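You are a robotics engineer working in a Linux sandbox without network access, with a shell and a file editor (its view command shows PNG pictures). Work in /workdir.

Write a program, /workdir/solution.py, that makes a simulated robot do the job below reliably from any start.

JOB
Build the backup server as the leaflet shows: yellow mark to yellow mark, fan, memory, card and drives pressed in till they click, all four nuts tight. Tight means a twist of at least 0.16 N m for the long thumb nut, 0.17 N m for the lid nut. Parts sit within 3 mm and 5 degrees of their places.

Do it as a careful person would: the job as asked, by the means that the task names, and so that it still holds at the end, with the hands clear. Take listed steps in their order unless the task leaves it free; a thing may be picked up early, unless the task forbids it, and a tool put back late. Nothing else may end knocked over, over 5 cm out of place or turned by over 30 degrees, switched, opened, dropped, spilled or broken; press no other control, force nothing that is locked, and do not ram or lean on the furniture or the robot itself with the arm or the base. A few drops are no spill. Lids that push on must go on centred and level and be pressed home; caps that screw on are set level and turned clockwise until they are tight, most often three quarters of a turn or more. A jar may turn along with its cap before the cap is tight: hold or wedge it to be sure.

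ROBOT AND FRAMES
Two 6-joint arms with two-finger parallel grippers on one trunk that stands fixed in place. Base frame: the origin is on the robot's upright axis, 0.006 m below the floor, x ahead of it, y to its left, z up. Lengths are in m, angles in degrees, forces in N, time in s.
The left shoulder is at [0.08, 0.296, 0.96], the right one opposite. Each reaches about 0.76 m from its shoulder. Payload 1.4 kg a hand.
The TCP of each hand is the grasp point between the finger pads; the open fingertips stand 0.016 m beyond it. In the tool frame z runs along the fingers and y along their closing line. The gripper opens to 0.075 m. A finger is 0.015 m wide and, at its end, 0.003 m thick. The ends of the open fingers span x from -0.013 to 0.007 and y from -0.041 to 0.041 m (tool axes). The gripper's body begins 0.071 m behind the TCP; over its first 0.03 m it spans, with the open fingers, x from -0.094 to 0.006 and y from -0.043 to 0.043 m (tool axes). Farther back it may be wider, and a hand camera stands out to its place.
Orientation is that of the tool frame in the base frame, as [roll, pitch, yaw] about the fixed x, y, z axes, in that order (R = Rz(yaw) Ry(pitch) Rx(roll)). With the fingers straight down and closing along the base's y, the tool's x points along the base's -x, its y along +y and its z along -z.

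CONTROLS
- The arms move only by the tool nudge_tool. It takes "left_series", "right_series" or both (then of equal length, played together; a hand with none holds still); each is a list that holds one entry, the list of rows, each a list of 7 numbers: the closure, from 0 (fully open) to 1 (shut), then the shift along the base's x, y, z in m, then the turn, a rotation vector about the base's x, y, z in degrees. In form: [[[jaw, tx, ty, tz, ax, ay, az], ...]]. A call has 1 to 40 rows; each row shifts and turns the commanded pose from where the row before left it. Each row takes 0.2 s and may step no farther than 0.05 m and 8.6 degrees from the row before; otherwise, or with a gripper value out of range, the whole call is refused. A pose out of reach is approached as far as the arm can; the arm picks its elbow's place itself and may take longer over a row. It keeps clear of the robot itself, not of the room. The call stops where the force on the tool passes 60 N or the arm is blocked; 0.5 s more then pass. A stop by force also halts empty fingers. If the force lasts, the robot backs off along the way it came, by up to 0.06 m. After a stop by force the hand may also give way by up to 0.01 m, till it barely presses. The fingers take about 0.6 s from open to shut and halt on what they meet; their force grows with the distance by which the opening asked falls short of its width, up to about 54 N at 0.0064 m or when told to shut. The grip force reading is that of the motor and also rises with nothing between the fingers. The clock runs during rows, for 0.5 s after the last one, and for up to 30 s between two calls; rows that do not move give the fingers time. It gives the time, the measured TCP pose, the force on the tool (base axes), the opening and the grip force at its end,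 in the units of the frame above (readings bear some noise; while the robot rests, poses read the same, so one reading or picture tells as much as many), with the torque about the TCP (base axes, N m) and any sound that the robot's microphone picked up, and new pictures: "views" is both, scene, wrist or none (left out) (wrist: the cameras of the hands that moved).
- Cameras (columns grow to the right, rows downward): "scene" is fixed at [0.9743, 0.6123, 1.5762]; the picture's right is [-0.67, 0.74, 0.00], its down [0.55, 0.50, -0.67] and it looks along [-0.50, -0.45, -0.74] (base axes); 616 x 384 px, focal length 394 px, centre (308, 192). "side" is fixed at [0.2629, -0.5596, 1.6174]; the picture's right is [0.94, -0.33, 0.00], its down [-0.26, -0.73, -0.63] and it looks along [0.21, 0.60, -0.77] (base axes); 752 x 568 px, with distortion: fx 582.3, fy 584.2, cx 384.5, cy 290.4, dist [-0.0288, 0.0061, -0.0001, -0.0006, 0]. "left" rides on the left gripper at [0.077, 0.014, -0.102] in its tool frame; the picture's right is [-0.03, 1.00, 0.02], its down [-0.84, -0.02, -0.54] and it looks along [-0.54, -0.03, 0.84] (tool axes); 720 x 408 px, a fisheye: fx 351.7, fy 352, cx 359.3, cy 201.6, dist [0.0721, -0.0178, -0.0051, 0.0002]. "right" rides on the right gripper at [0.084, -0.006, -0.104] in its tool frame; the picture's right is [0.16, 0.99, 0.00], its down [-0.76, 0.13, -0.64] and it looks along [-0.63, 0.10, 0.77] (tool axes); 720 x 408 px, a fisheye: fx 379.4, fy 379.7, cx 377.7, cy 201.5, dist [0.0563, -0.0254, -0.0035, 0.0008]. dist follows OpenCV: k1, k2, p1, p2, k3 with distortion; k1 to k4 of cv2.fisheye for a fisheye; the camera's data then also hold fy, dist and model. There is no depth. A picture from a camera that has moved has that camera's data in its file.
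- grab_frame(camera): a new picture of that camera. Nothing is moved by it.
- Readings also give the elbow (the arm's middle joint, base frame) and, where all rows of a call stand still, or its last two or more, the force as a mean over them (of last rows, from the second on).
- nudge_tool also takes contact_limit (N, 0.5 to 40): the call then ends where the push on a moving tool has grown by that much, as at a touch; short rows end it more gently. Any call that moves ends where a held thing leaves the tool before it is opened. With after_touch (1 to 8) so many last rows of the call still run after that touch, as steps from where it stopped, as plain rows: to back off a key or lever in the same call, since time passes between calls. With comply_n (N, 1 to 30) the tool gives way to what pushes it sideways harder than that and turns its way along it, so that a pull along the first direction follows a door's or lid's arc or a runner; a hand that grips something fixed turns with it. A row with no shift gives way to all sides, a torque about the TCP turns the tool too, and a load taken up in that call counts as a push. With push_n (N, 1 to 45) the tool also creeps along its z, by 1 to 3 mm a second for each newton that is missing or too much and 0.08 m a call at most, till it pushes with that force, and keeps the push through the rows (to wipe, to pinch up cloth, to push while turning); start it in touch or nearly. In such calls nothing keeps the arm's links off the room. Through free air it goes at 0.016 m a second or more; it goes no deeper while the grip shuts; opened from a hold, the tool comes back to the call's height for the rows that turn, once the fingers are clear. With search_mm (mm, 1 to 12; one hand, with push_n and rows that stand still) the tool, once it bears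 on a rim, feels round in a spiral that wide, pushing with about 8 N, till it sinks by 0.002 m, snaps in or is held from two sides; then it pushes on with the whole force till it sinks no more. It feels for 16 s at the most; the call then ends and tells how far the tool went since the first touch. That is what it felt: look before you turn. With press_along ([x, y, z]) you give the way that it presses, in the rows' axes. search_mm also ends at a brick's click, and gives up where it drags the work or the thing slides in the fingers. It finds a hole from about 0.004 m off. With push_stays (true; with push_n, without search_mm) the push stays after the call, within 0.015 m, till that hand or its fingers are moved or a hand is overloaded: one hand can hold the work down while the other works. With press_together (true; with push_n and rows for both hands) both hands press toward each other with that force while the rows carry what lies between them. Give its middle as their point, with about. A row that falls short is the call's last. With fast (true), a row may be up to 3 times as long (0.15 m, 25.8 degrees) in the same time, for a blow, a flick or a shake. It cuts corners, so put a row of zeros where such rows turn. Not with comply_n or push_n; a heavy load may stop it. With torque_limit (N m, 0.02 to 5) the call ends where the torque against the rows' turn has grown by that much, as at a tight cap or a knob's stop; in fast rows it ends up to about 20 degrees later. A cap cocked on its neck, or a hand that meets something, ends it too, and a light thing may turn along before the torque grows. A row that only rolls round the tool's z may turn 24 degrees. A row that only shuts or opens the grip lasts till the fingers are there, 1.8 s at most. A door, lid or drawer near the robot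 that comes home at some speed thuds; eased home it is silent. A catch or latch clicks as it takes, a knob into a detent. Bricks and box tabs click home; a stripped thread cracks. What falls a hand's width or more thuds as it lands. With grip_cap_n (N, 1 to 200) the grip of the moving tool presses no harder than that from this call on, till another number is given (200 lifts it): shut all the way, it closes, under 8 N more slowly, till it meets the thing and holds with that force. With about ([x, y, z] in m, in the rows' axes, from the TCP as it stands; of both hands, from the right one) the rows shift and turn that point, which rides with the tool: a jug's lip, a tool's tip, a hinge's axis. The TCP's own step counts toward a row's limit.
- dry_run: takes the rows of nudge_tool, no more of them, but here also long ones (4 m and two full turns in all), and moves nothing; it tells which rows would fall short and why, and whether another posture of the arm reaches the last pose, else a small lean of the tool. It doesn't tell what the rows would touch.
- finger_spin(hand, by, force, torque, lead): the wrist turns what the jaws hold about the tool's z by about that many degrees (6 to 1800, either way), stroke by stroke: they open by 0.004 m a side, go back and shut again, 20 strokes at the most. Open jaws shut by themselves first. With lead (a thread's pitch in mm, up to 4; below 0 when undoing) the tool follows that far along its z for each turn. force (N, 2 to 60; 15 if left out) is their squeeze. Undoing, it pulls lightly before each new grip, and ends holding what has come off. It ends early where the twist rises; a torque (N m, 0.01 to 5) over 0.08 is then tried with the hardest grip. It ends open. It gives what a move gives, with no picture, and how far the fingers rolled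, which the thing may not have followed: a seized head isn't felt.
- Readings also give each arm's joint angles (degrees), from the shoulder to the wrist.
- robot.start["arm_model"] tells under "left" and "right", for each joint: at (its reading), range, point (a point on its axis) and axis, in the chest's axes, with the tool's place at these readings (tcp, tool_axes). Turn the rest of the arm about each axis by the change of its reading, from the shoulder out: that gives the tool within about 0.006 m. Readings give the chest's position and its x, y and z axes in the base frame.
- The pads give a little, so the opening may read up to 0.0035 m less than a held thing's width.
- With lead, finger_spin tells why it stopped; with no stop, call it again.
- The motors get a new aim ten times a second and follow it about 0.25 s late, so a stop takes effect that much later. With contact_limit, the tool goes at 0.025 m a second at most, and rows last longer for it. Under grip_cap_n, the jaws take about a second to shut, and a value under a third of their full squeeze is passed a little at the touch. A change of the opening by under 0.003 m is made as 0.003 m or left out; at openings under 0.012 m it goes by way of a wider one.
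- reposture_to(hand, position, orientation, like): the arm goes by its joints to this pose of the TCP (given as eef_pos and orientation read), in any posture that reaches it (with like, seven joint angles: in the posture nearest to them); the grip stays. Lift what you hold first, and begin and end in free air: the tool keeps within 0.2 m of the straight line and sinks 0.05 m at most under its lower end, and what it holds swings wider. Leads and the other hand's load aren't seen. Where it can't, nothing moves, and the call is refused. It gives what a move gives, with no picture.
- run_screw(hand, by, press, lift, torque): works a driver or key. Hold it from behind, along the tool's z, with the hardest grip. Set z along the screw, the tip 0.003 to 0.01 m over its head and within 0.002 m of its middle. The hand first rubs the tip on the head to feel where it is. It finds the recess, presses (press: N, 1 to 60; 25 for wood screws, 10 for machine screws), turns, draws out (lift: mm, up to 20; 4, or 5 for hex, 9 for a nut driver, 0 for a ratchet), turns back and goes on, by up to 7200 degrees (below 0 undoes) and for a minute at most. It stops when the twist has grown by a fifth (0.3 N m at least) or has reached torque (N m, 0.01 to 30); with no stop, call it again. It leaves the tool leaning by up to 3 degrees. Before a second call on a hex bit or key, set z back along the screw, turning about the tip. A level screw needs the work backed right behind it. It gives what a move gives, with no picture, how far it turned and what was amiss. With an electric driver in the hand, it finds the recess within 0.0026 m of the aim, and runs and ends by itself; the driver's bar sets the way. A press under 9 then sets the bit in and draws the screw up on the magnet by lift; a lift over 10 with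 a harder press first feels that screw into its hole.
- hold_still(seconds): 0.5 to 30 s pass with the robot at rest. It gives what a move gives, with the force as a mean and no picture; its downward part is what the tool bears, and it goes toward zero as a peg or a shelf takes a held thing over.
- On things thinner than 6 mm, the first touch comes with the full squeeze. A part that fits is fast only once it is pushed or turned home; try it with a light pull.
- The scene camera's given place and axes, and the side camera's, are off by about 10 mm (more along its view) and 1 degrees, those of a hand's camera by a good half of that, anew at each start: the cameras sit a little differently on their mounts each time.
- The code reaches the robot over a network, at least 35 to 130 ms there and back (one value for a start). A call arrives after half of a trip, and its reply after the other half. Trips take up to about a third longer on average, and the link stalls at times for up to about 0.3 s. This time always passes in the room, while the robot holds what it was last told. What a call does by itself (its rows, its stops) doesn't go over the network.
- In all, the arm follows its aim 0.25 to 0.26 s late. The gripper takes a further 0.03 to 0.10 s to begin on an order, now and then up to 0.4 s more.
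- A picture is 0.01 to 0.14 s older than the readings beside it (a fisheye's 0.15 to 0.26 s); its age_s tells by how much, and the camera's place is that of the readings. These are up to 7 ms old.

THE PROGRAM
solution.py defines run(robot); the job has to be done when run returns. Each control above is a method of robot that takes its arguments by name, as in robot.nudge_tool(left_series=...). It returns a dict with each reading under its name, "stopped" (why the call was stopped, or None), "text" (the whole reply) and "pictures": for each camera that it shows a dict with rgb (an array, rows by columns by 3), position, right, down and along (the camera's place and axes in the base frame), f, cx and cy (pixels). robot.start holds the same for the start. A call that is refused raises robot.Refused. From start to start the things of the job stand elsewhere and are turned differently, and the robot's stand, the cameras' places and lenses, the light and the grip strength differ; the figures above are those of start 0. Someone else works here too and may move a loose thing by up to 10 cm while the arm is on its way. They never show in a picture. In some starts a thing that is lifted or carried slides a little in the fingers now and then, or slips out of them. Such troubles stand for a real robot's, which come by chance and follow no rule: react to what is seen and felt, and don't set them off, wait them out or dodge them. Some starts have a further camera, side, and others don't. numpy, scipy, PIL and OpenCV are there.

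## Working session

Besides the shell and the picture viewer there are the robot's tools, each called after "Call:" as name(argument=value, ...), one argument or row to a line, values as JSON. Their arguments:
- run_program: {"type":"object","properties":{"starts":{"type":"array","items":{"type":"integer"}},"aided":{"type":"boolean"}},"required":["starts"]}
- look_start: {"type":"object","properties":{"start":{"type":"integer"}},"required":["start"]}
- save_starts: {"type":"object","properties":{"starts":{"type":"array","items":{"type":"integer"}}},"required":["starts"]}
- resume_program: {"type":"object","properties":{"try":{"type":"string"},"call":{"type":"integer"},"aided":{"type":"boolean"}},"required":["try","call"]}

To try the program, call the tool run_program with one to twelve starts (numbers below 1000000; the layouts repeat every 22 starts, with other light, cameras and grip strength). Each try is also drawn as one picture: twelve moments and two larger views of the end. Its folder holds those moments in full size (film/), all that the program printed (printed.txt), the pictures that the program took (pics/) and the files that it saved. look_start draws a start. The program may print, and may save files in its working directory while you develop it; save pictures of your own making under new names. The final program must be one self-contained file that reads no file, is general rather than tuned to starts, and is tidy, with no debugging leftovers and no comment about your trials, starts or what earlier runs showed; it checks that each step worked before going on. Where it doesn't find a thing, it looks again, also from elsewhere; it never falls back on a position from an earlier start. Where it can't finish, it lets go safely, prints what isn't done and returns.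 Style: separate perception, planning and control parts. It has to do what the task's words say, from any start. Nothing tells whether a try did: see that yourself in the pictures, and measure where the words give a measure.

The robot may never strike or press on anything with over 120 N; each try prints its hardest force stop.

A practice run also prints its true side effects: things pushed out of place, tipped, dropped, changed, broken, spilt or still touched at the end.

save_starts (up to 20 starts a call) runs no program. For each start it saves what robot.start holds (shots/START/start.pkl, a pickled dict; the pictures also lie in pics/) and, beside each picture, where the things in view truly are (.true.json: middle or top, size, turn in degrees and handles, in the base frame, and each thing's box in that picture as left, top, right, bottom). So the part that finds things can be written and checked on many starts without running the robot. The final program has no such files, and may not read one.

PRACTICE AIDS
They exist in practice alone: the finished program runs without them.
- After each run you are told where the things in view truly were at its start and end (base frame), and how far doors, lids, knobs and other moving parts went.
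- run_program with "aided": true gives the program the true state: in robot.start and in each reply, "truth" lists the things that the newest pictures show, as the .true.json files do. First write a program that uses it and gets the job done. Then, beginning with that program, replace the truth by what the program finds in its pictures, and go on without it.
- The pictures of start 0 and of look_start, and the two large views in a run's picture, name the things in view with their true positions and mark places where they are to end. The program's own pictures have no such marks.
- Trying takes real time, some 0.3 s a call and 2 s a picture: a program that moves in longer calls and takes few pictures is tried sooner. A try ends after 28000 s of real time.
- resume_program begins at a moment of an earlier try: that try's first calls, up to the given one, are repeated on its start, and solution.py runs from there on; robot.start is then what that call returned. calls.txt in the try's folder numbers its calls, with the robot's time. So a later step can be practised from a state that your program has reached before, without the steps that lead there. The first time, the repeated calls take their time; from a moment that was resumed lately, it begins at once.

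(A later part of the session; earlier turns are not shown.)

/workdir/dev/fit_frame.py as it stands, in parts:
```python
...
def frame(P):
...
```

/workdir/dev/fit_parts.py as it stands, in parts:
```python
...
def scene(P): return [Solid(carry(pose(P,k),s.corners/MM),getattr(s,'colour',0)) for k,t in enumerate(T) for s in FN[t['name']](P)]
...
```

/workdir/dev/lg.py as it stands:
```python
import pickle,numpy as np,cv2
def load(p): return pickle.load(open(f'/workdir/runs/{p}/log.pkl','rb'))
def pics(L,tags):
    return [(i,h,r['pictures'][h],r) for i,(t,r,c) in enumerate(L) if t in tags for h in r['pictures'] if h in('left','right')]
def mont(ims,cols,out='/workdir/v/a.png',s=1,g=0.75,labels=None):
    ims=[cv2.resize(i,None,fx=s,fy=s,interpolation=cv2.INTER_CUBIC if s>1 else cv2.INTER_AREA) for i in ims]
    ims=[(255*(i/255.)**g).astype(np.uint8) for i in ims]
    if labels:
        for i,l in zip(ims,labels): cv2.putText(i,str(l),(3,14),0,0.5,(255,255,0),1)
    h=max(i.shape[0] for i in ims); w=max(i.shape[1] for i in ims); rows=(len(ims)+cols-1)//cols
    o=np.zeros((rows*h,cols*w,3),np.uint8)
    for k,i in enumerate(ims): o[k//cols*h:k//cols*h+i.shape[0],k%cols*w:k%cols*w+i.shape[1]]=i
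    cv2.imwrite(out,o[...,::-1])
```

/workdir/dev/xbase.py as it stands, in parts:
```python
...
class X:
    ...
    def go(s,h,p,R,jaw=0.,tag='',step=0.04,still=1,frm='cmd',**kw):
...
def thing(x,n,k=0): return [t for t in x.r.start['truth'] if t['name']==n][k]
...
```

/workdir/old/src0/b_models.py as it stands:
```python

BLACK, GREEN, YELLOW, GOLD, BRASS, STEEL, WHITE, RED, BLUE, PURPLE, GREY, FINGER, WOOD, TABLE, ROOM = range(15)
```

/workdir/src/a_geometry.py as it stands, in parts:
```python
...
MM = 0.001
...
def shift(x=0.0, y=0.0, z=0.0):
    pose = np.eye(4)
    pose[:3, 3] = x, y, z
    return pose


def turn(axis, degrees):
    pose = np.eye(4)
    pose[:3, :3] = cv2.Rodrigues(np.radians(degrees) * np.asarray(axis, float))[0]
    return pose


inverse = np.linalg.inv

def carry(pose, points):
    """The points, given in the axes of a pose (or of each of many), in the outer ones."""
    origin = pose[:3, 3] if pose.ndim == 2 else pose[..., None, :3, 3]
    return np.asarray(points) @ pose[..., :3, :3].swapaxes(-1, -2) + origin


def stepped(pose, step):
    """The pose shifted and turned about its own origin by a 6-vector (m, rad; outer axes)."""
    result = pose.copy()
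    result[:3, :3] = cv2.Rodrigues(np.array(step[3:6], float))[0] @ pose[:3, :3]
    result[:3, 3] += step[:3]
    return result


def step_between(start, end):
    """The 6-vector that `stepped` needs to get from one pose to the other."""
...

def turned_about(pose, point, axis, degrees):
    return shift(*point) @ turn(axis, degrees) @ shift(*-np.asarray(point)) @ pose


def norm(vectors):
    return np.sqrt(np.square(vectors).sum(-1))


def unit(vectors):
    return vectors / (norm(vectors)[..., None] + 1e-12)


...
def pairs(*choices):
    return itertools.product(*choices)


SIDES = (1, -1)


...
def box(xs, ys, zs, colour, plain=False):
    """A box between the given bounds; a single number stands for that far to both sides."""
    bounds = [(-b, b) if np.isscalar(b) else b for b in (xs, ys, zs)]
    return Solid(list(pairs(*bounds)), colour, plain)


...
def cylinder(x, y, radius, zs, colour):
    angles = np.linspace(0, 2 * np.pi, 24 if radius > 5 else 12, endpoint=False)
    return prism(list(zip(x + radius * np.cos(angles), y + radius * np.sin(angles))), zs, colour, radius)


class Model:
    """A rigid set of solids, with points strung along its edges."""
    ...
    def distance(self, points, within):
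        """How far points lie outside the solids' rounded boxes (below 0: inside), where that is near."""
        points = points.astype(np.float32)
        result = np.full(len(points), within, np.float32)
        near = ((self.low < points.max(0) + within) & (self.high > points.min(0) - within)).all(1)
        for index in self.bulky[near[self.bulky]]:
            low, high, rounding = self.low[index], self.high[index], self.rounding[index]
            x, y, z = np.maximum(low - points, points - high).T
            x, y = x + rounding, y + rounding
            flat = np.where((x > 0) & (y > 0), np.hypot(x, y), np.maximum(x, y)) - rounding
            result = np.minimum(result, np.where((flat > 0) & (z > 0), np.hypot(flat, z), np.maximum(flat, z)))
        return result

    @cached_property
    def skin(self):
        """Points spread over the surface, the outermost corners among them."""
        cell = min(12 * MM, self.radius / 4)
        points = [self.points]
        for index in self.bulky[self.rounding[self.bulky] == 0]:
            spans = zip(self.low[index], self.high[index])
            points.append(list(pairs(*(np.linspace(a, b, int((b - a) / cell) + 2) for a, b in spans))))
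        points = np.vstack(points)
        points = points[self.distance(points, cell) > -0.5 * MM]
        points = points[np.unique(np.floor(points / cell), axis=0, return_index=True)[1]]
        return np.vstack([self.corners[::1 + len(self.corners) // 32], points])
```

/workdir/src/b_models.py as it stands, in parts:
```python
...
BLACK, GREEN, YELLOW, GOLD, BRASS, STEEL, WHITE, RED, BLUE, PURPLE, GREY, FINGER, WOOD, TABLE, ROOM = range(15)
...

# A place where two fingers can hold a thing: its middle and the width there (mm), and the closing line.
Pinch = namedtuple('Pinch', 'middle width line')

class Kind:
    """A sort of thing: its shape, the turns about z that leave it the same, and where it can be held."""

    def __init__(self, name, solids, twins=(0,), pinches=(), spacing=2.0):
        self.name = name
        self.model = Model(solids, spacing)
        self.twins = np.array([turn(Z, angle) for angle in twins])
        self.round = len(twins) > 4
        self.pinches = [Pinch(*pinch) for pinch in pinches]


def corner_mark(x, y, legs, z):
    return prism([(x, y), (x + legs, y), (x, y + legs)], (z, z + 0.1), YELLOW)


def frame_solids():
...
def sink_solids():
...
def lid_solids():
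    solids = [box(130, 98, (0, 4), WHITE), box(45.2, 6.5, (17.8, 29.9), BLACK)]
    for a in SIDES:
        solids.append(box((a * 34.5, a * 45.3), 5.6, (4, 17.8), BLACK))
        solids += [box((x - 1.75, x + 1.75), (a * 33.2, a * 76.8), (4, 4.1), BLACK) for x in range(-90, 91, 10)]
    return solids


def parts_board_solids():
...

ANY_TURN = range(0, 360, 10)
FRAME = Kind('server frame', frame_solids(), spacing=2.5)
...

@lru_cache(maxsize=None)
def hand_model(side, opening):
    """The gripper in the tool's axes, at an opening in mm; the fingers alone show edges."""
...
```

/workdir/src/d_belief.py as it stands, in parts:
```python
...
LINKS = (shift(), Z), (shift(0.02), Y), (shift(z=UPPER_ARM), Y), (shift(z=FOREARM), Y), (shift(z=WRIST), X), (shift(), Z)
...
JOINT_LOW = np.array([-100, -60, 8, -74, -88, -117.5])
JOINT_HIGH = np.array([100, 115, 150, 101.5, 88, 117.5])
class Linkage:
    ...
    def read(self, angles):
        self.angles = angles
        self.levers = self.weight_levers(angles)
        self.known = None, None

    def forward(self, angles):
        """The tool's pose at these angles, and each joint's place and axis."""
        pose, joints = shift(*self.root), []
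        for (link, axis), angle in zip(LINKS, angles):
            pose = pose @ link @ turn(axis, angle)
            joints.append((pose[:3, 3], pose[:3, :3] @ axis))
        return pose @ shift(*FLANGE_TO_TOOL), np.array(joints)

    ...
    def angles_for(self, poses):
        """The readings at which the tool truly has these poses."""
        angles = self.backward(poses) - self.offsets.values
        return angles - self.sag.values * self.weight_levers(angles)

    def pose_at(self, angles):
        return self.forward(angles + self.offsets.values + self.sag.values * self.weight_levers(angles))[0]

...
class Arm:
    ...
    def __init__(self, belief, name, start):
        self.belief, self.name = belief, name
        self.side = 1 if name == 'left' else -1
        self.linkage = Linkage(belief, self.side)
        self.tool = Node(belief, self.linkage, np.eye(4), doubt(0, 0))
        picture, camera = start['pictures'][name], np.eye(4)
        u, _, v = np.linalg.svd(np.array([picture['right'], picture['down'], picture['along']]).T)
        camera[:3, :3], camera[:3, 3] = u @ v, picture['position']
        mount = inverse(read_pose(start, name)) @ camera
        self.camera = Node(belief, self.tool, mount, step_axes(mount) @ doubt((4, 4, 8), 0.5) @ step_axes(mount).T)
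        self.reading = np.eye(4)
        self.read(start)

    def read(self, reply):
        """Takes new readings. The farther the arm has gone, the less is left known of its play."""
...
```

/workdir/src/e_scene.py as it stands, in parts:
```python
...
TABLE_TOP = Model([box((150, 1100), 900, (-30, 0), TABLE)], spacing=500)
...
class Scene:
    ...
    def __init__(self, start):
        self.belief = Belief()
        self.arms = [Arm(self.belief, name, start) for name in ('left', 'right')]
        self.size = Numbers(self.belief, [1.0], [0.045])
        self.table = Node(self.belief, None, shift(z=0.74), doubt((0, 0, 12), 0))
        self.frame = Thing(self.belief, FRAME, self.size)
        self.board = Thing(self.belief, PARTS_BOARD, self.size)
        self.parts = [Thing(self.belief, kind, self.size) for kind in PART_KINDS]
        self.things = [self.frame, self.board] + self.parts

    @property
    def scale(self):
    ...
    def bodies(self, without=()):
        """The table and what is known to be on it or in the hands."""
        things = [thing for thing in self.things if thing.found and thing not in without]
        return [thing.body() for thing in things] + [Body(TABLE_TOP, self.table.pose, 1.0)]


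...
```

View /workdir/v/a.png

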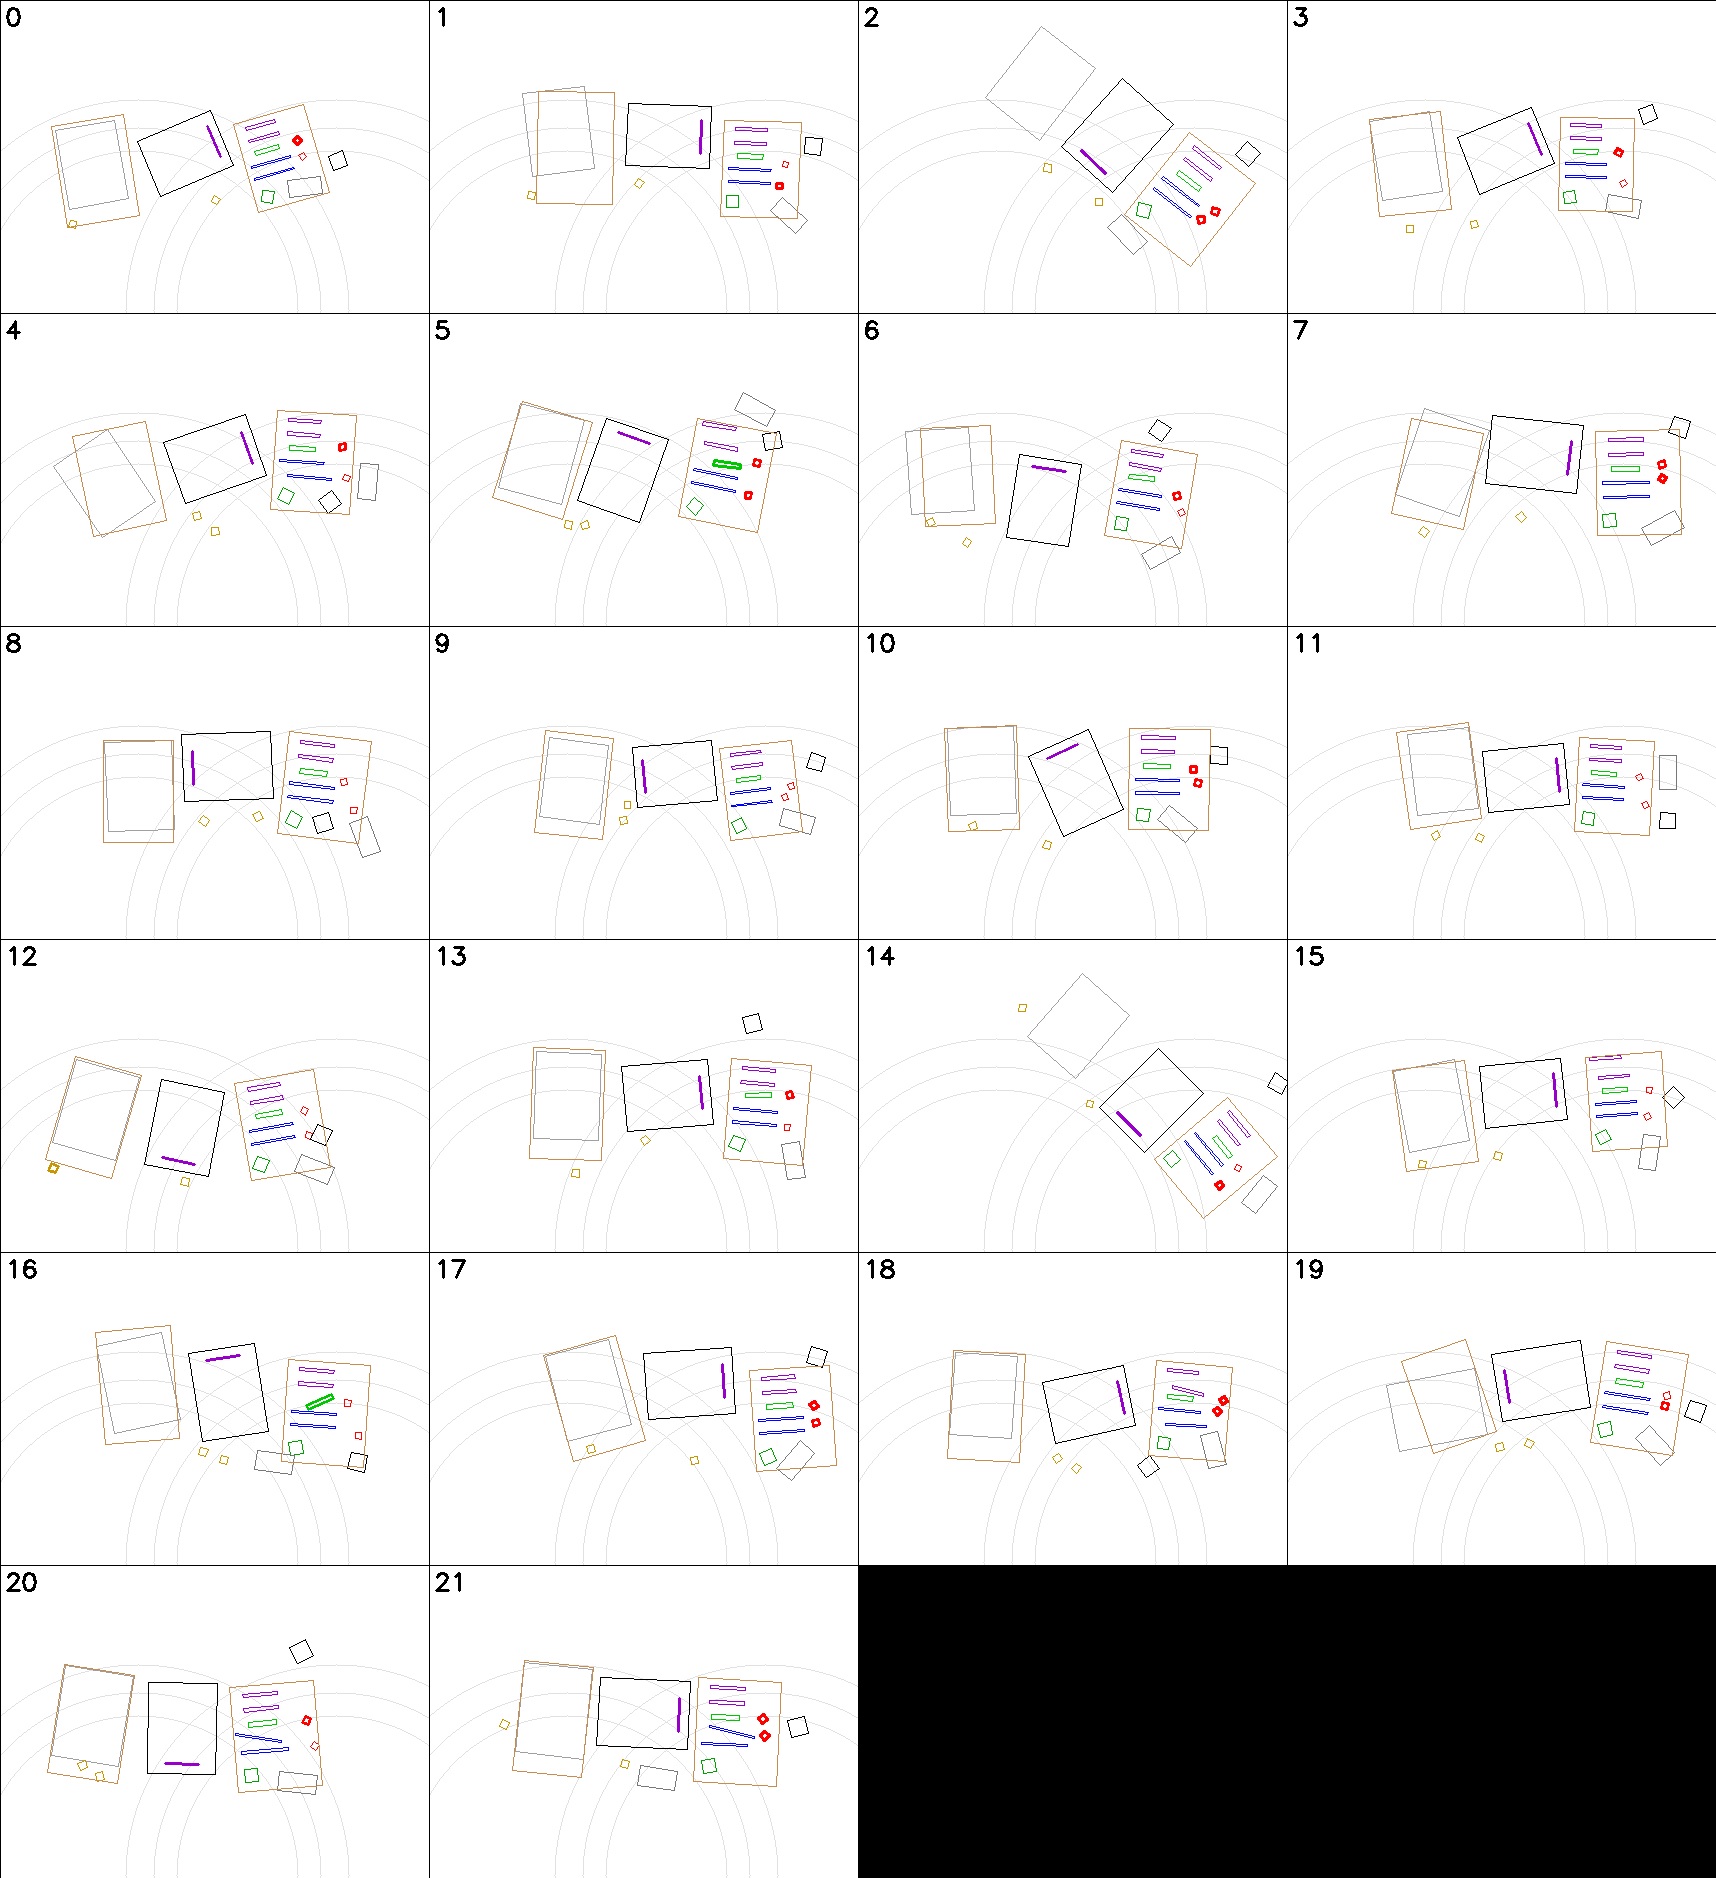

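```bash
cd /workdir; python - <<'E'
import re
p='src/a_geometry.py'; s=open(p).read()
s=s.replace('''def turn(axis, degrees):
    pose = np.eye(4)
    pose[:3, :3] = cv2.Rodrigues(np.radians(degrees) * np.asarray(axis, float))[0]
    return pose
''','''def turn(axis, degrees):
    """The turn about a unit axis by an angle, or by each of many."""
    x, y, z = axis
    skew = np.array([(0, -z, y, 0), (z, 0, -x, 0), (-y, x, 0, 0), (0, 0, 0, 0)])
    angles = np.radians(np.asarray(degrees, float)[..., None, None])
    return np.eye(4) + np.sin(angles) * skew + (1 - np.cos(angles)) * (skew @ skew)
''')
s=s.replace('''SIDES = (1, -1)
''','''def thinned(points, cell):
    return points[np.unique(np.floor(points / cell), axis=0, return_index=True)[1]]


SIDES = (1, -1)
''')
s=s.replace('''        points = points[np.unique(np.floor(points / cell), axis=0, return_index=True)[1]]
        return np.vstack([self.corners[::1 + len(self.corners) // 32], points])''','''        return np.vstack([self.corners[::1 + len(self.corners) // 32], thinned(points, cell)])''')
s=s.replace('''        points = points.astype(np.float32)
        result = np.full(len(points), within, np.float32)
''','''        order = np.argsort(points[:, 2])
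        points = np.asfortranarray(points[order], np.float32)
        result = np.full(len(points), within, np.float32)
''')
s=s.replace('''            x, y, z = np.maximum(low - points, points - high).T
''','''            lower = slice(np.searchsorted(points[:, 2], high[2] + np.float32(within)))
            x, y, z = np.maximum(low - points[lower], points[lower] - high).T
''')
s=s.replace('''            result = np.minimum(result, np.where((flat > 0) & (z > 0), np.hypot(flat, z), np.maximum(flat, z)))
        return result
''','''            apart = np.where((flat > 0) & (z > 0), np.hypot(flat, z), np.maximum(flat, z))
            result[lower] = np.minimum(result[lower], apart)
        result[order] = result.copy()
        return result
''')
s=s.replace('''def turned_about(''','''def between(start, end, count):
    """So many poses in even steps from one pose (left out) to the other."""
    step = step_between(start, end)
    return np.array([stepped(start, step * (k + 1) / count) for k in range(count)])


def turned_about(''')
open(p,'w').write(s)

p='src/d_belief.py'; s=open(p).read()
s=s.replace('''        """The tool's pose at these angles, and each joint's place and axis."""
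        pose, joints = shift(*self.root), []
        for (link, axis), angle in zip(LINKS, angles):
            pose = pose @ link @ turn(axis, angle)
            joints.append((pose[:3, 3], pose[:3, :3] @ axis))''','''        """The tool's pose at these angles (or at each row of them), and each joint's place and axis."""
        pose, joints = shift(*self.root), []
        for (link, axis), angle in zip(LINKS, angles.T):
            pose = pose @ link @ turn(axis, angle)
            joints.append((pose[..., :3, 3], pose[..., :3, :3] @ axis))''')
s=s.replace('''        self.reading = np.eye(4)
''','''        self.reading, self.load = np.eye(4), None
''')
open(p,'w').write(s)

p='src/b_models.py'; s=open(p).read()
a=s.index('# A place where two fingers'); b=s.index('class Kind')
s=s[:a]+'''# A place where two fingers can hold a thing: its middle and the width there (mm), the closing line,
# how far the fingertips may reach past the middle (mm, best first), and how much worse than others it is.
Pinch = namedtuple('Pinch', 'middle width line bites cost', defaults=[0.0])


'''+s[b:]
a=s.index('ANY_TURN ='); b=s.index('@lru_cache')
s=s[:a]+'''ANY_TURN = range(0, 360, 20)
FRAME = Kind('server frame', frame_solids(), spacing=2.5,
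             pinches=[((a * 120, b * 88, 72), 10, turn(Z, yaw)[:3, 0], [10])
                      for a, b, yaw in pairs(SIDES, SIDES, range(0, 180, 30))])
PARTS_BOARD = Kind('parts board', parts_board_solids(), spacing=4)
PROCESSOR = Kind('processor', [box(18.7, 18.7, (0, 2.2), GREEN), box(15, 15, (2.2, 4.3), GREEN),
                               box(15, 15, (4.3, 4.4), WHITE), corner_mark(-15, -15, 12.2, 4.4)],
                 pinches=[((0, 0, 2), 37.5, line, [2]) for line in (X, Y)], spacing=1.5)
SINK = Kind('heat sink', sink_solids(), (0, 180), [((0, 0, 14), 56, Y, [9, 5]), ((0, 0, 16), 56, X, [7], 1),
                                                   *(((a * 42, 0, 2), 22, Y, [1], 4) for a in SIDES)])
THUMB_NUT = Kind('long thumb nut', [cylinder(0, 0, 7.9, (0, 2.2), RED), cylinder(0, 0, 5.3, (2.2, 28.3), RED),
                                    cylinder(0, 0, 9.1, (28.3, 41.3), RED)],
                 ANY_TURN, [((0, 0, 35), 18, Y, [7]), ((0, 0, 13), 10.5, Y, [6], 0.5)], spacing=1.2)
FAN = Kind('processor fan', [box(24.9, 24.9, (0, 14.7), BLACK), cylinder(0, 0, 10.2, (14.7, 14.8), WHITE)],
           (0, 90, 180, 270), [((x, 0, 9), 50, Y, [5, 2], abs(x) / 8) for x in (0, -16, 16)], spacing=1.5)
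MEMORY = Kind('memory module', [box(66.6, 0.7, (0, 9), GOLD), box((-51.9, 66.4), 3.27, (9, 33), BLUE),
                                box((-66.4, -51.9), 3.27, (9, 33), YELLOW)],
              pinches=[((x, 0, 24), 6.5, Y, [11], abs(x) / 30) for x in (0, -48, 48)])
CARD = Kind('network card', [box(0.8, 20, (0, 10.6), GOLD), box(0.8, (-25.6, 40.1), (10.6, 55.1), GREEN),
                             box(5.9, (-11.6, 22), (26.5, 53), BLACK), box(6.9, (-39.9, -25.6), (16.1, 55), YELLOW)],
            pinches=[((0, 2, 44), 12, X, [11]), ((0, -33, 36), 14, X, [6], 1.5), ((0, -33, 35.5), 39, Z, [4], 2)],
            spacing=1.5)
DRIVE = Kind('backup drive', [box(4.7, 50.1, (0, 70), GREY), box(4.8, 35.1, (28.2, 53.4), WHITE),
                              box(4.8, 35.1, (53.4, 63.2), PURPLE)],
             (0, 180), [((0, y, 58), 9.5, X, [12, 4], abs(y) / 20) for y in (0, -36, 36)])
LID = Kind('server lid', lid_solids(), (0, 180), [((x, 0, 23), 13, Y, [11], abs(x) / 8) for x in (0, -36, 36)], spacing=4)
LID_NUT = Kind('lid nut', [cylinder(0, 0, 7.3, (0, 5), BRASS), cylinder(0, 0, 11, (5, 16.7), BRASS)],
               ANY_TURN, [((0, 0, 11), 22, Y, [6])], spacing=1.2)

# Where a part belongs in the frame (mm), and how deep it goes in from where it can first touch.
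Seat = namedtuple('Seat', 'kind place depth')
SEATS = [Seat(PROCESSOR, (-20, 0, 16.2), 1.3),
         Seat(SINK, (-20, 0, 20.6), 17.4),
         *(Seat(THUMB_NUT, (-20 + a * 44, 0, 24.5), 13.5) for a in SIDES),
         Seat(FAN, (-20, 0, 41.6), 4),
         *(Seat(MEMORY, (-20, a * 60, 10), 6.6) for a in SIDES),
         Seat(CARD, (-103.8, 0, 10), 7.5),
         *(Seat(DRIVE, (x, 0, 5), 35) for x in (72.2, 102.1)),
         Seat(LID, (0, 0, 94), 16),
         *(Seat(LID_NUT, (a * 120, a * 88, 98), 12) for a in SIDES)]


'''+s[b:]
open(p,'w').write(s)

p='src/e_scene.py'; s=open(p).read()
s=s.replace('''        self.things = [self.frame, self.board] + self.parts
''','''        self.things = [self.frame, self.board] + self.parts
        self.fixtures = []
''')
s=s.replace('''        return [thing.body() for thing in things] + [Body(TABLE_TOP, self.table.pose, 1.0)]
''','''        return [thing.body() for thing in things] + [Body(m, self.table.pose, 1.0) for m in [TABLE_TOP] + self.fixtures]

    def seat_pose(self, seat):
        return self.frame.pose @ shift(*np.array(seat.place) * MM * self.scale)
''')
open(p,'w').write(s)
E
cat > src/h_paths.py <<'E'


# =============================================================================
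# Planning: room for the hands, and ways between poses
# =============================================================================

class Setback(Exception):
    """A step has not worked, or can't be done as things stand."""


FULL_OPENING = 0.075
FINGER_REACH = 16 * MM
NEAR = 0.025
TRUNK = Body(Model([box((-200, 125), 240, (0, 1300), ROOM)], spacing=500), np.eye(4), 1.0)


@lru_cache(maxsize=None)
def hand_spheres(arm, opening):
    """Spheres (x, y, z, radius) that fill the hand at an opening in mm, swollen away from the fingertips."""
    edges = hand_model(arm.side, opening).points / MM
    tips = edges[:, 2] > -8
    rows = [(*point, 0) for point in np.vstack([thinned(edges[tips], 5), thinned(edges[~tips], 12)])]
    filling = ((-5, 3, -5, 3), (-6, 5, -20, 5), (-22, 3, -20, 3), (-5, 9, -36, 8), (-22, 6, -36, 5),
               (-38, 4, -40, 3), (-4, 13, -54, 11), (-20, 13, -56, 9), (-3, 12, -71, 12))
    rows += [(x, a * (y + opening / 2), z, radius) for (x, y, z, radius), a in pairs(filling, SIDES)]
    rows += [(x, y, -82, 12) for x, y in pairs(np.linspace(-85, -2, 6), np.linspace(-34, 34, 5))]
    rows += [(-44, 0, z, radius) for z, radius in ((-120, 48), (-165, 42), (-200, 42))]
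    lens = carry(arm.camera.local, [(a * 0.012, 0, -0.014) for a in SIDES]) / MM
    rows += [(*point, 22) for point in lens] + [(x, 0, -120, 20) for x in (20, 50)]
    rows = np.array(rows) * MM
    rows[:, 3] += 0.04 * np.minimum(FINGER_REACH - rows[:, 2], 0.1)
    return rows


def placed(spheres, poses):
    """The spheres carried to each of the poses."""
    result = np.empty((len(poses),) + spheres.shape, np.float32)
    result[..., :3], result[..., 3] = carry(poses, spheres[:, :3]), spheres[:, 3]
    return result


def skin_spheres(thing, pose=np.eye(4)):
    return np.pad(carry(pose, thing.kind.model.skin * thing.scale), ((0, 0), (0, 1)))


def arm_spheres(arm, angles, opening):
    """Spheres that fill the forearm and the hand with its load, for each row of angles."""
    poses, joints = arm.linkage.forward(angles + arm.linkage.offsets.values)
    shares = np.linspace(0, 1, 6)[:, None]
    forearm = joints[2, 0, :, None] * shares + joints[3, 0, :, None] * (1 - shares)
    spheres = [hand_spheres(arm, round(opening / MM))] + ([skin_spheres(arm.load, arm.load.local)] if arm.load else [])
    return np.concatenate([placed(np.vstack(spheres), arm.linkage.pose_at(angles)),
                           np.pad(forearm, ((0, 0), (0, 0), (0, 1)), constant_values=0.045)], 1)


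def gaps(spheres, bodies):
    """For each row of spheres its least gap to the bodies, up to NEAR."""
    flat = spheres.reshape(-1, 4)
    result = np.full(len(flat), NEAR)
    bottoms = flat[:, 2] - flat[:, 3]
    for model, pose, scale in bodies:
        corners = carry(pose, model.corners * scale)
        low, high = corners.min(0) - NEAR, corners.max(0) + NEAR
        near = np.flatnonzero(bottoms < high[2])
        x, y, _, radii = flat[near].T
        near = near[(x + radii > low[0]) & (x - radii < high[0]) & (y + radii > low[1]) & (y - radii < high[1])]
        if len(near):
            radii = flat[near, 3]
            apart = model.distance(carry(inverse(pose), flat[near, :3]) / scale, (NEAR + radii.max()) / scale)
            result[near] = np.minimum(result[near], apart * scale - radii)
    return result.reshape(spheres.shape[:2]).min(1)


def sphere_gaps(rows, others):
    """For each row of spheres its least gap to the other spheres, up to NEAR."""
    def close_to(spheres, group):
        low, high = (group[:, :3] - group[:, 3:]).min(0), (group[:, :3] + group[:, 3:]).max(0)
        return spheres[(np.maximum(low - spheres[:, :3], spheres[:, :3] - high) < spheres[:, 3:] + NEAR).all(1)]

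    result = np.full(len(rows), NEAR)
    for index, row in enumerate(rows):
        mine, theirs = close_to(row, others)[:, None], close_to(others, row)
        result[index] = (norm(mine[..., :3] - theirs[:, :3]) - mine[..., 3] - theirs[:, 3]).min(initial=NEAR)
    return result


def hand_gaps(arm, poses, openings, bodies):
    """The least gap between the hand and the bodies at each pose, with its opening."""
    openings = np.broadcast_to(np.round(np.minimum(openings, FULL_OPENING) / MM).astype(int), len(poses))
    result = np.zeros(len(poses))
    for opening in np.unique(openings):
        chosen = np.flatnonzero(openings == opening)
        for batch in np.array_split(chosen, 1 + len(chosen) // 400):
            result[batch] = gaps(placed(hand_spheres(arm, opening), poses[batch]), bodies)
    return result


def strain(arm, poses, reserve=1.0):
    """A cost that grows near the joints' limits; it is infinite where less than the reserve is left."""
    angles = arm.linkage.angles_for(poses)
    slack = np.minimum(angles - JOINT_LOW, JOINT_HIGH - angles) / (3, 3, 10, 2.5, 4, 4)
    return np.where(slack.min(-1) >= reserve, np.exp(0.5 - 0.5 * np.maximum(slack, 0)).sum(-1), np.inf)


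def outward(arm, point):
    """The level direction from the arm's root to a point."""
    return unit((point - arm.linkage.root) * (1, 1, 0))


def polar_pose(arm, inward, radius, height, tilt=0, lean=0, roll=0):
    """A tool pose by its bearing and distance from the arm's root, mirrored for the left arm."""
    mirror = -arm.side
    place = shift(*arm.linkage.root[:2], height) @ turn(Z, mirror * inward) @ shift(radius)
    return place @ turn(Y, -tilt) @ turn(X, mirror * lean) @ turn(Z, mirror * roll) @ turn(Y, 180)


def raised(arm, pose, height):
    """The pose that much higher, tilted or drawn in as little as the arm needs to get there."""
    away = outward(arm, pose[:3, 3])
    choices = sorted(pairs((0, 6, -6, 12, -12, 20, -20, 35), (0, 0.015, 0.04, 0.09)), key=lambda c: abs(c[0]) + 400 * c[1])
    for tilt, pull in choices:
        result = shift(*Z * height - away * pull) @ turned_about(pose, pose[:3, 3], np.cross(away, Z), tilt)
        if np.isfinite(strain(arm, result)):
            return result
    return pose


def joint_line(arm, start, end, stride):
    """Angles from start (left out) to end, in steps that move the hand by about the stride."""
    poses = arm.linkage.forward(np.linspace(start, end, 7))[0]
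    steps = np.array([step_between(a, b) for a, b in zip(poses, poses[1:])])
    count = int(6 * max(norm(steps[:, :3]).max(), 0.2 * norm(steps[:, 3:]).max()) / stride) + 1
    return np.linspace(start, end, count + 1)[1:]


def route(scene, arm, goal, opening):
    """Joint angles to pass through, so that the tool comes to the goal without touching anything."""
    if not np.isfinite(strain(arm, goal, 0)):
        raise Setback(f'the {arm.name} arm cannot reach that far')
    other, opening = scene.other(arm), max(opening, arm.opening)
    bodies = scene.bodies(without=[arm.load]) + [TRUNK]
    neighbour = arm_spheres(other, other.linkage.angles[None], other.opening)[0]
    heights = 0.03, 0.06, 0.1, 0.15, 0.21
    sides = [[end] + [raised(arm, end, height) for height in heights] for end in (arm.linkage.pose, goal)]
    stops = arm.linkage.angles_for(np.array(sides[0] + sides[1]))
    first, last = 0, len(sides[0])
    stops[first] = arm.linkage.angles
    drawn_in = (stops[first] + stops[last]) / 2
    drawn_in[1:4] = arm.linkage.angles_for(polar_pose(arm, 0, 0.28, 0.98))[1:4]
    stops = np.vstack([stops, drawn_in])
    places = arm.linkage.pose_at(stops)[:, :3, 3]

    def room(angles):
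        spheres = arm_spheres(arm, angles, opening)
        return np.minimum(gaps(spheres, bodies), sphere_gaps(spheres, neighbour))

    at_ends = room(stops[[first, last]])

    @lru_cache(maxsize=None)
    def shortfall(a, b):
        if a == b:
            return 0.0
        angles = joint_line(arm, stops[a], stops[b], 0.018)
        from_ends = norm(arm.linkage.pose_at(angles)[:, None, :3, 3] - places[[first, last]])
        return (np.minimum(0.02, (at_ends + 0.2 * from_ends).min(1) - 2 * MM) - room(angles)).max()

    ways = [(first, a, via, b, last) for a, b in pairs(range(last), range(last, 2 * last)) for via in (a, 2 * last)]
    ways.sort(key=lambda way: norm(np.diff(places[list(way)], axis=0)).sum())
    for allowance in 0, 0.005, 0.011:
        for way in ways:
            if all(shortfall(way[k], way[k + 1]) <= allowance for k in (0, 3, 1, 2)):
                return stops[list(dict.fromkeys(way))]
    raise Setback(f'the {arm.name} arm finds no free way')
E
cat > src/i_grasps.py <<'E'


# =============================================================================
# Planning: grasps
# =============================================================================

# Tool poses in a thing's axes, the widths between the fingers, and how much worse than the best each is.
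Grasps = namedtuple('Grasps', 'poses widths costs')
APPROACH = 0.035
PICK_SPREAD, RELEASE_SPREAD = 0.016, 0.007


@lru_cache(maxsize=None)
def grasps_of(arm, kind, scale):
    """All the ways in which the hand can close on a kind of thing."""
    rows = []
    for (middle, width, line, bites, cost), sign, lean in pairs(kind.pinches, SIDES, range(-180, 180, 10)):
        along = turn(line, lean)[:3, :3] @ (-X if line is Z else -Z)
        for rank, bite in enumerate(bites):
            pose = shift(*np.array(middle) * scale * MM + along * (bite * MM - FINGER_REACH))
            pose[:3, :3] = np.array([np.cross(sign * line, along), sign * line, along]).T
            if sign > 0 or not kind.round:
                rows.append((pose, width * scale * MM, cost + 0.5 * rank))
    poses, widths, costs = map(np.array, zip(*rows))
    body = [Body(kind.model, np.eye(4), scale)]
    free = hand_gaps(arm, poses, widths + 3 * MM, body) > -0.5 * MM
    for back in 0.5 * APPROACH, APPROACH:
        free &= hand_gaps(arm, poses @ shift(z=-back), widths + PICK_SPREAD, body) > 0
    return Grasps(poses[free], widths[free], costs[free])


def holding_costs(arm, poses, openings, bodies, rise, squeeze=0.0):
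    """How awkward tool poses (any array of them) are to come to, to close or open at, and to rise from."""
    costs = strain(arm, poses) + 0.3 * strain(arm, poses @ shift(z=-APPROACH), 0.3) + 0.3 * strain(arm, shift(z=rise) @ poses, 0.3)
    openings = np.broadcast_to(openings, costs.shape)
    for back in 0, 0.7 * APPROACH:
        open_ = np.isfinite(costs)
        gap = hand_gaps(arm, poses[open_] @ shift(z=-back), openings[open_], bodies) + squeeze
        costs[open_] += np.where(gap > 0, np.exp(-np.maximum(gap, 0) / (4 * MM)), np.inf)
    return costs


def slant(poses):
    """How far the fingers are from pointing straight down, in degrees."""
    return np.degrees(np.arccos(np.clip(-poses[..., 2, 2], -1, 1)))
E
cat > src/k_rig.py <<'E'


# =============================================================================
# Control: moving the arms and the fingers
# =============================================================================

MOST_ROWS = 40


class Rig:
    """The robot's controls. Every move is made from where the readings say that the tool is."""

    def __init__(self, robot, scene):
        self.robot, self.scene = robot, scene
        self.closure = {arm: 0.0 for arm in scene.arms}
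        self.heard = ''

    def call(self, control, **arguments):
        reply = getattr(self.robot, control)(**arguments)
        for arm in self.scene.arms:
            arm.read(reply)
        return reply

    def play(self, steps, **options):
        """Runs steps (6-vectors) of one arm or of both together; gives the last reply."""
        count = max(len(series) for series in steps.values())
        rows = {arm: np.zeros((count, 7)) for arm in steps}
        for arm, series in steps.items():
            rows[arm][:, 0] = self.closure[arm]
            rows[arm][:len(series), 1:] = np.asarray(series) * np.repeat([1, 180 / np.pi], 3)
        for start in range(0, count, MOST_ROWS):
            series = {arm.name + '_series': [rows[arm][start:start + MOST_ROWS].tolist()] for arm in steps}
            reply = self.call('nudge_tool', **series, **options)
            if reply['stopped']:
                break
        return reply

    def wait(self, arm, rows=1, **options):
        return self.play({arm: np.zeros((rows, 6))}, **options)

    def open(self, arm, width=FULL_OPENING):
        self.closure[arm] = max(0.0, 1 - width / FULL_OPENING)
        if abs(arm.opening - width) > MM:
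            self.wait(arm, 2)

    def shut(self, arm, force):
        self.closure[arm] = 1.0
        self.wait(arm, 3, grip_cap_n=force)

    @staticmethod
    def steps_through(arm, angles):
        poses = [arm.reading, *arm.linkage.forward(angles)[0]]
        return np.array([step_between(a, b) for a, b in zip(poses, poses[1:])])

    def steps_along(self, arm, poses):
        """The steps that take the tool through true poses, as far as the joints go."""
        angles = arm.linkage.angles_for(np.array([arm.tool.pose, *poses]) @ inverse(arm.tool.local))
        return self.steps_through(arm, np.clip(angles[1:] + arm.linkage.angles - angles[0], JOINT_LOW, JOINT_HIGH))

    def swing(self, ways):
        """Takes one arm or both through joint angles."""
        steps = {}
        for arm, stops in ways.items():
            angles = np.vstack([joint_line(arm, a, b, 0.028) for a, b in zip(stops, stops[1:])])
            whole = self.steps_through(arm, angles)
            shares = np.ones(len(whole), int)
            shares[[0, -1]] = 2
            steps[arm] = np.repeat(whole / shares[:, None], shares, axis=0)
        reply = self.play(steps)
        if reply['stopped']:
            raise Setback(f'a move was stopped: {reply["stopped"]}')

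    def travel(self, arm, goal, opening=None):
        """Goes to a pose by a free way; an empty hand can take a new opening as it goes."""
        stops = route(self.scene, arm, goal, opening or 0.0)
        if opening is not None:
            self.closure[arm] = max(0.0, 1 - opening / FULL_OPENING)
        self.swing({arm: stops})

    def line(self, arm, goal, stride=0.01, **options):
        """Goes straight to a pose."""
        step = step_between(arm.tool.pose, goal)
        count = int(max(norm(step[:3]) / stride, norm(step[3:]) / np.radians(6))) + 1
        return self.play({arm: self.steps_along(arm, between(arm.tool.pose, goal, count))}, **options)

    def settle(self, arm, goal, tolerance=0.5 * MM, tries=6):
        """Goes straight to a pose in free air, and makes up for sag and friction till the readings agree."""
        for attempt in range(tries):
            step = step_between(arm.tool.pose, goal)
            if norm(step * (1, 1, 0.5, 0.06, 0.06, 0.06)) < tolerance:
                break
            self.line(arm, goal)
E
```

```text
(no output)
```

```bash
cd /workdir; df -h . | tail -1; du -sh runs; ls runs/006_start22 runs/006_start22/pics; cat runs/006_start22/calls.txt | cut -c1-150; cd dev; python - <<'E'
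from lg import *
L=load('006_start22'); print(L[1][1]['truth'][:3]); print(L[1][1]['text']); print({k:(v if k!='rgb' else 0) for k,v in L[1][1]['pictures']['left'].items()})
E
```

```text
/dev/vda        252G  2.5G   79G   3% /
929M	runs
runs/006_start22:
calls.txt
film
film.png
log.pkl
pics
printed.txt
say.txt
solution.py

runs/006_start22/pics:
000_left.json
000_left.png
000_right.json
000_right.png
000_scene.json
000_scene.png
000_side.json
000_side.png
001_left.json
001_left.png
001_right.json
001_right.png
002_left.json
002_left.png
002_right.json
002_right.png
004_left.json
004_left.png
004_right.json
004_right.png
005_left.json
005_left.png
005_right.json
005_right.png
007_left.json
007_left.png
007_right.json
007_right.png
008_left.json
008_left.png
008_right.json
008_right.png
1 2.6 s nudge_tool
2 5.9 s nudge_tool
3 7.9 s nudge_tool
4 11.3 s nudge_tool
5 14.4 s nudge_tool
6 17.5 s nudge_tool
[{'name': 'server frame', 'centre': [0.534, 0.158, 0.797], 'size': [0.241, 0.182, 0.102], 'yaw': -67.0, 'tilt': 0, 'foot_top_z': [0.746, 0.848]}, {'name': 'processor', 'centre': [0.404, -0.091, 0.763], 'size': [0.035, 0.035, 0.004], 'yaw': -8.0, 'tilt': 0, 'foot_top_z': [0.761, 0.765]}, {'name': 'heat sink', 'centre': [0.432, -0.204, 0.765], 'size': [0.1, 0.052, 0.023], 'yaw': -83.0, 'tilt': 0, 'foot_top_z': [0.753, 0.776]}]
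t: 2.6
left_eef_pos: [0.3569, 0.325, 0.9401]
left_orientation: [-180.0, -12.0, -174.9]
left_ft_force: [0.5, -0.4, 0.2]
left_mean force: [-3.27, -0.66, -0.81]
left_wrist_torque: [0.01, 0.02, -0.02]
left_grip_width: 0.0749
left_gripper_force: 0.1
left_joint angles: [-4.9, 27.1, 0.0, 83.3, 81.6, 90.0, 0.2]
left_elbow: [0.2002, 0.3119, 1.1952]
right_eef_pos: [0.307, -0.0825, 0.9375]
right_orientation: [-178.2, -4.5, -158.0]
right_ft_force: [-2.8, -2.6, -0.6]
right_mean force: [-5.18, -4.12, -2.27]
right_wrist_torque: [0.03, -0.06, 0.0]
right_grip_width: 0.0749
right_gripper_force: 0.1
right_joint angles: [39.3, 27.0, 0.0, 81.7, 76.1, 90.4, 17.2]
right_elbow: [0.1679, -0.2109, 1.195]
left joints allow a turn about the tool's z of: [120.0, -120.0]
right joints allow a turn about the tool's z of: [100.0, -140.0]
chest position: [0.0, 0.0, 0.9602]
chest axes: [[1.0, 0.0, 0.0], [0.0, 1.0, 0.0], [0.0, 0.0, 1.0]]
{'position': array([0.2995, 0.3311, 1.0596]), 'right': array([-0.0028,  0.9948, -0.1013]), 'down': array([0.8912, 0.0485, 0.4512]), 'along': array([ 0.4538, -0.089 , -0.8866]), 'f': 361.4, 'cx': 338.4, 'cy': 204.5, 'fy': 361.6, 'dist': array([ 0.0717, -0.038 , -0.0009, -0.0005]), 'model': 'fisheye', 'age_s': 0.158, 'rgb': 0}
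```

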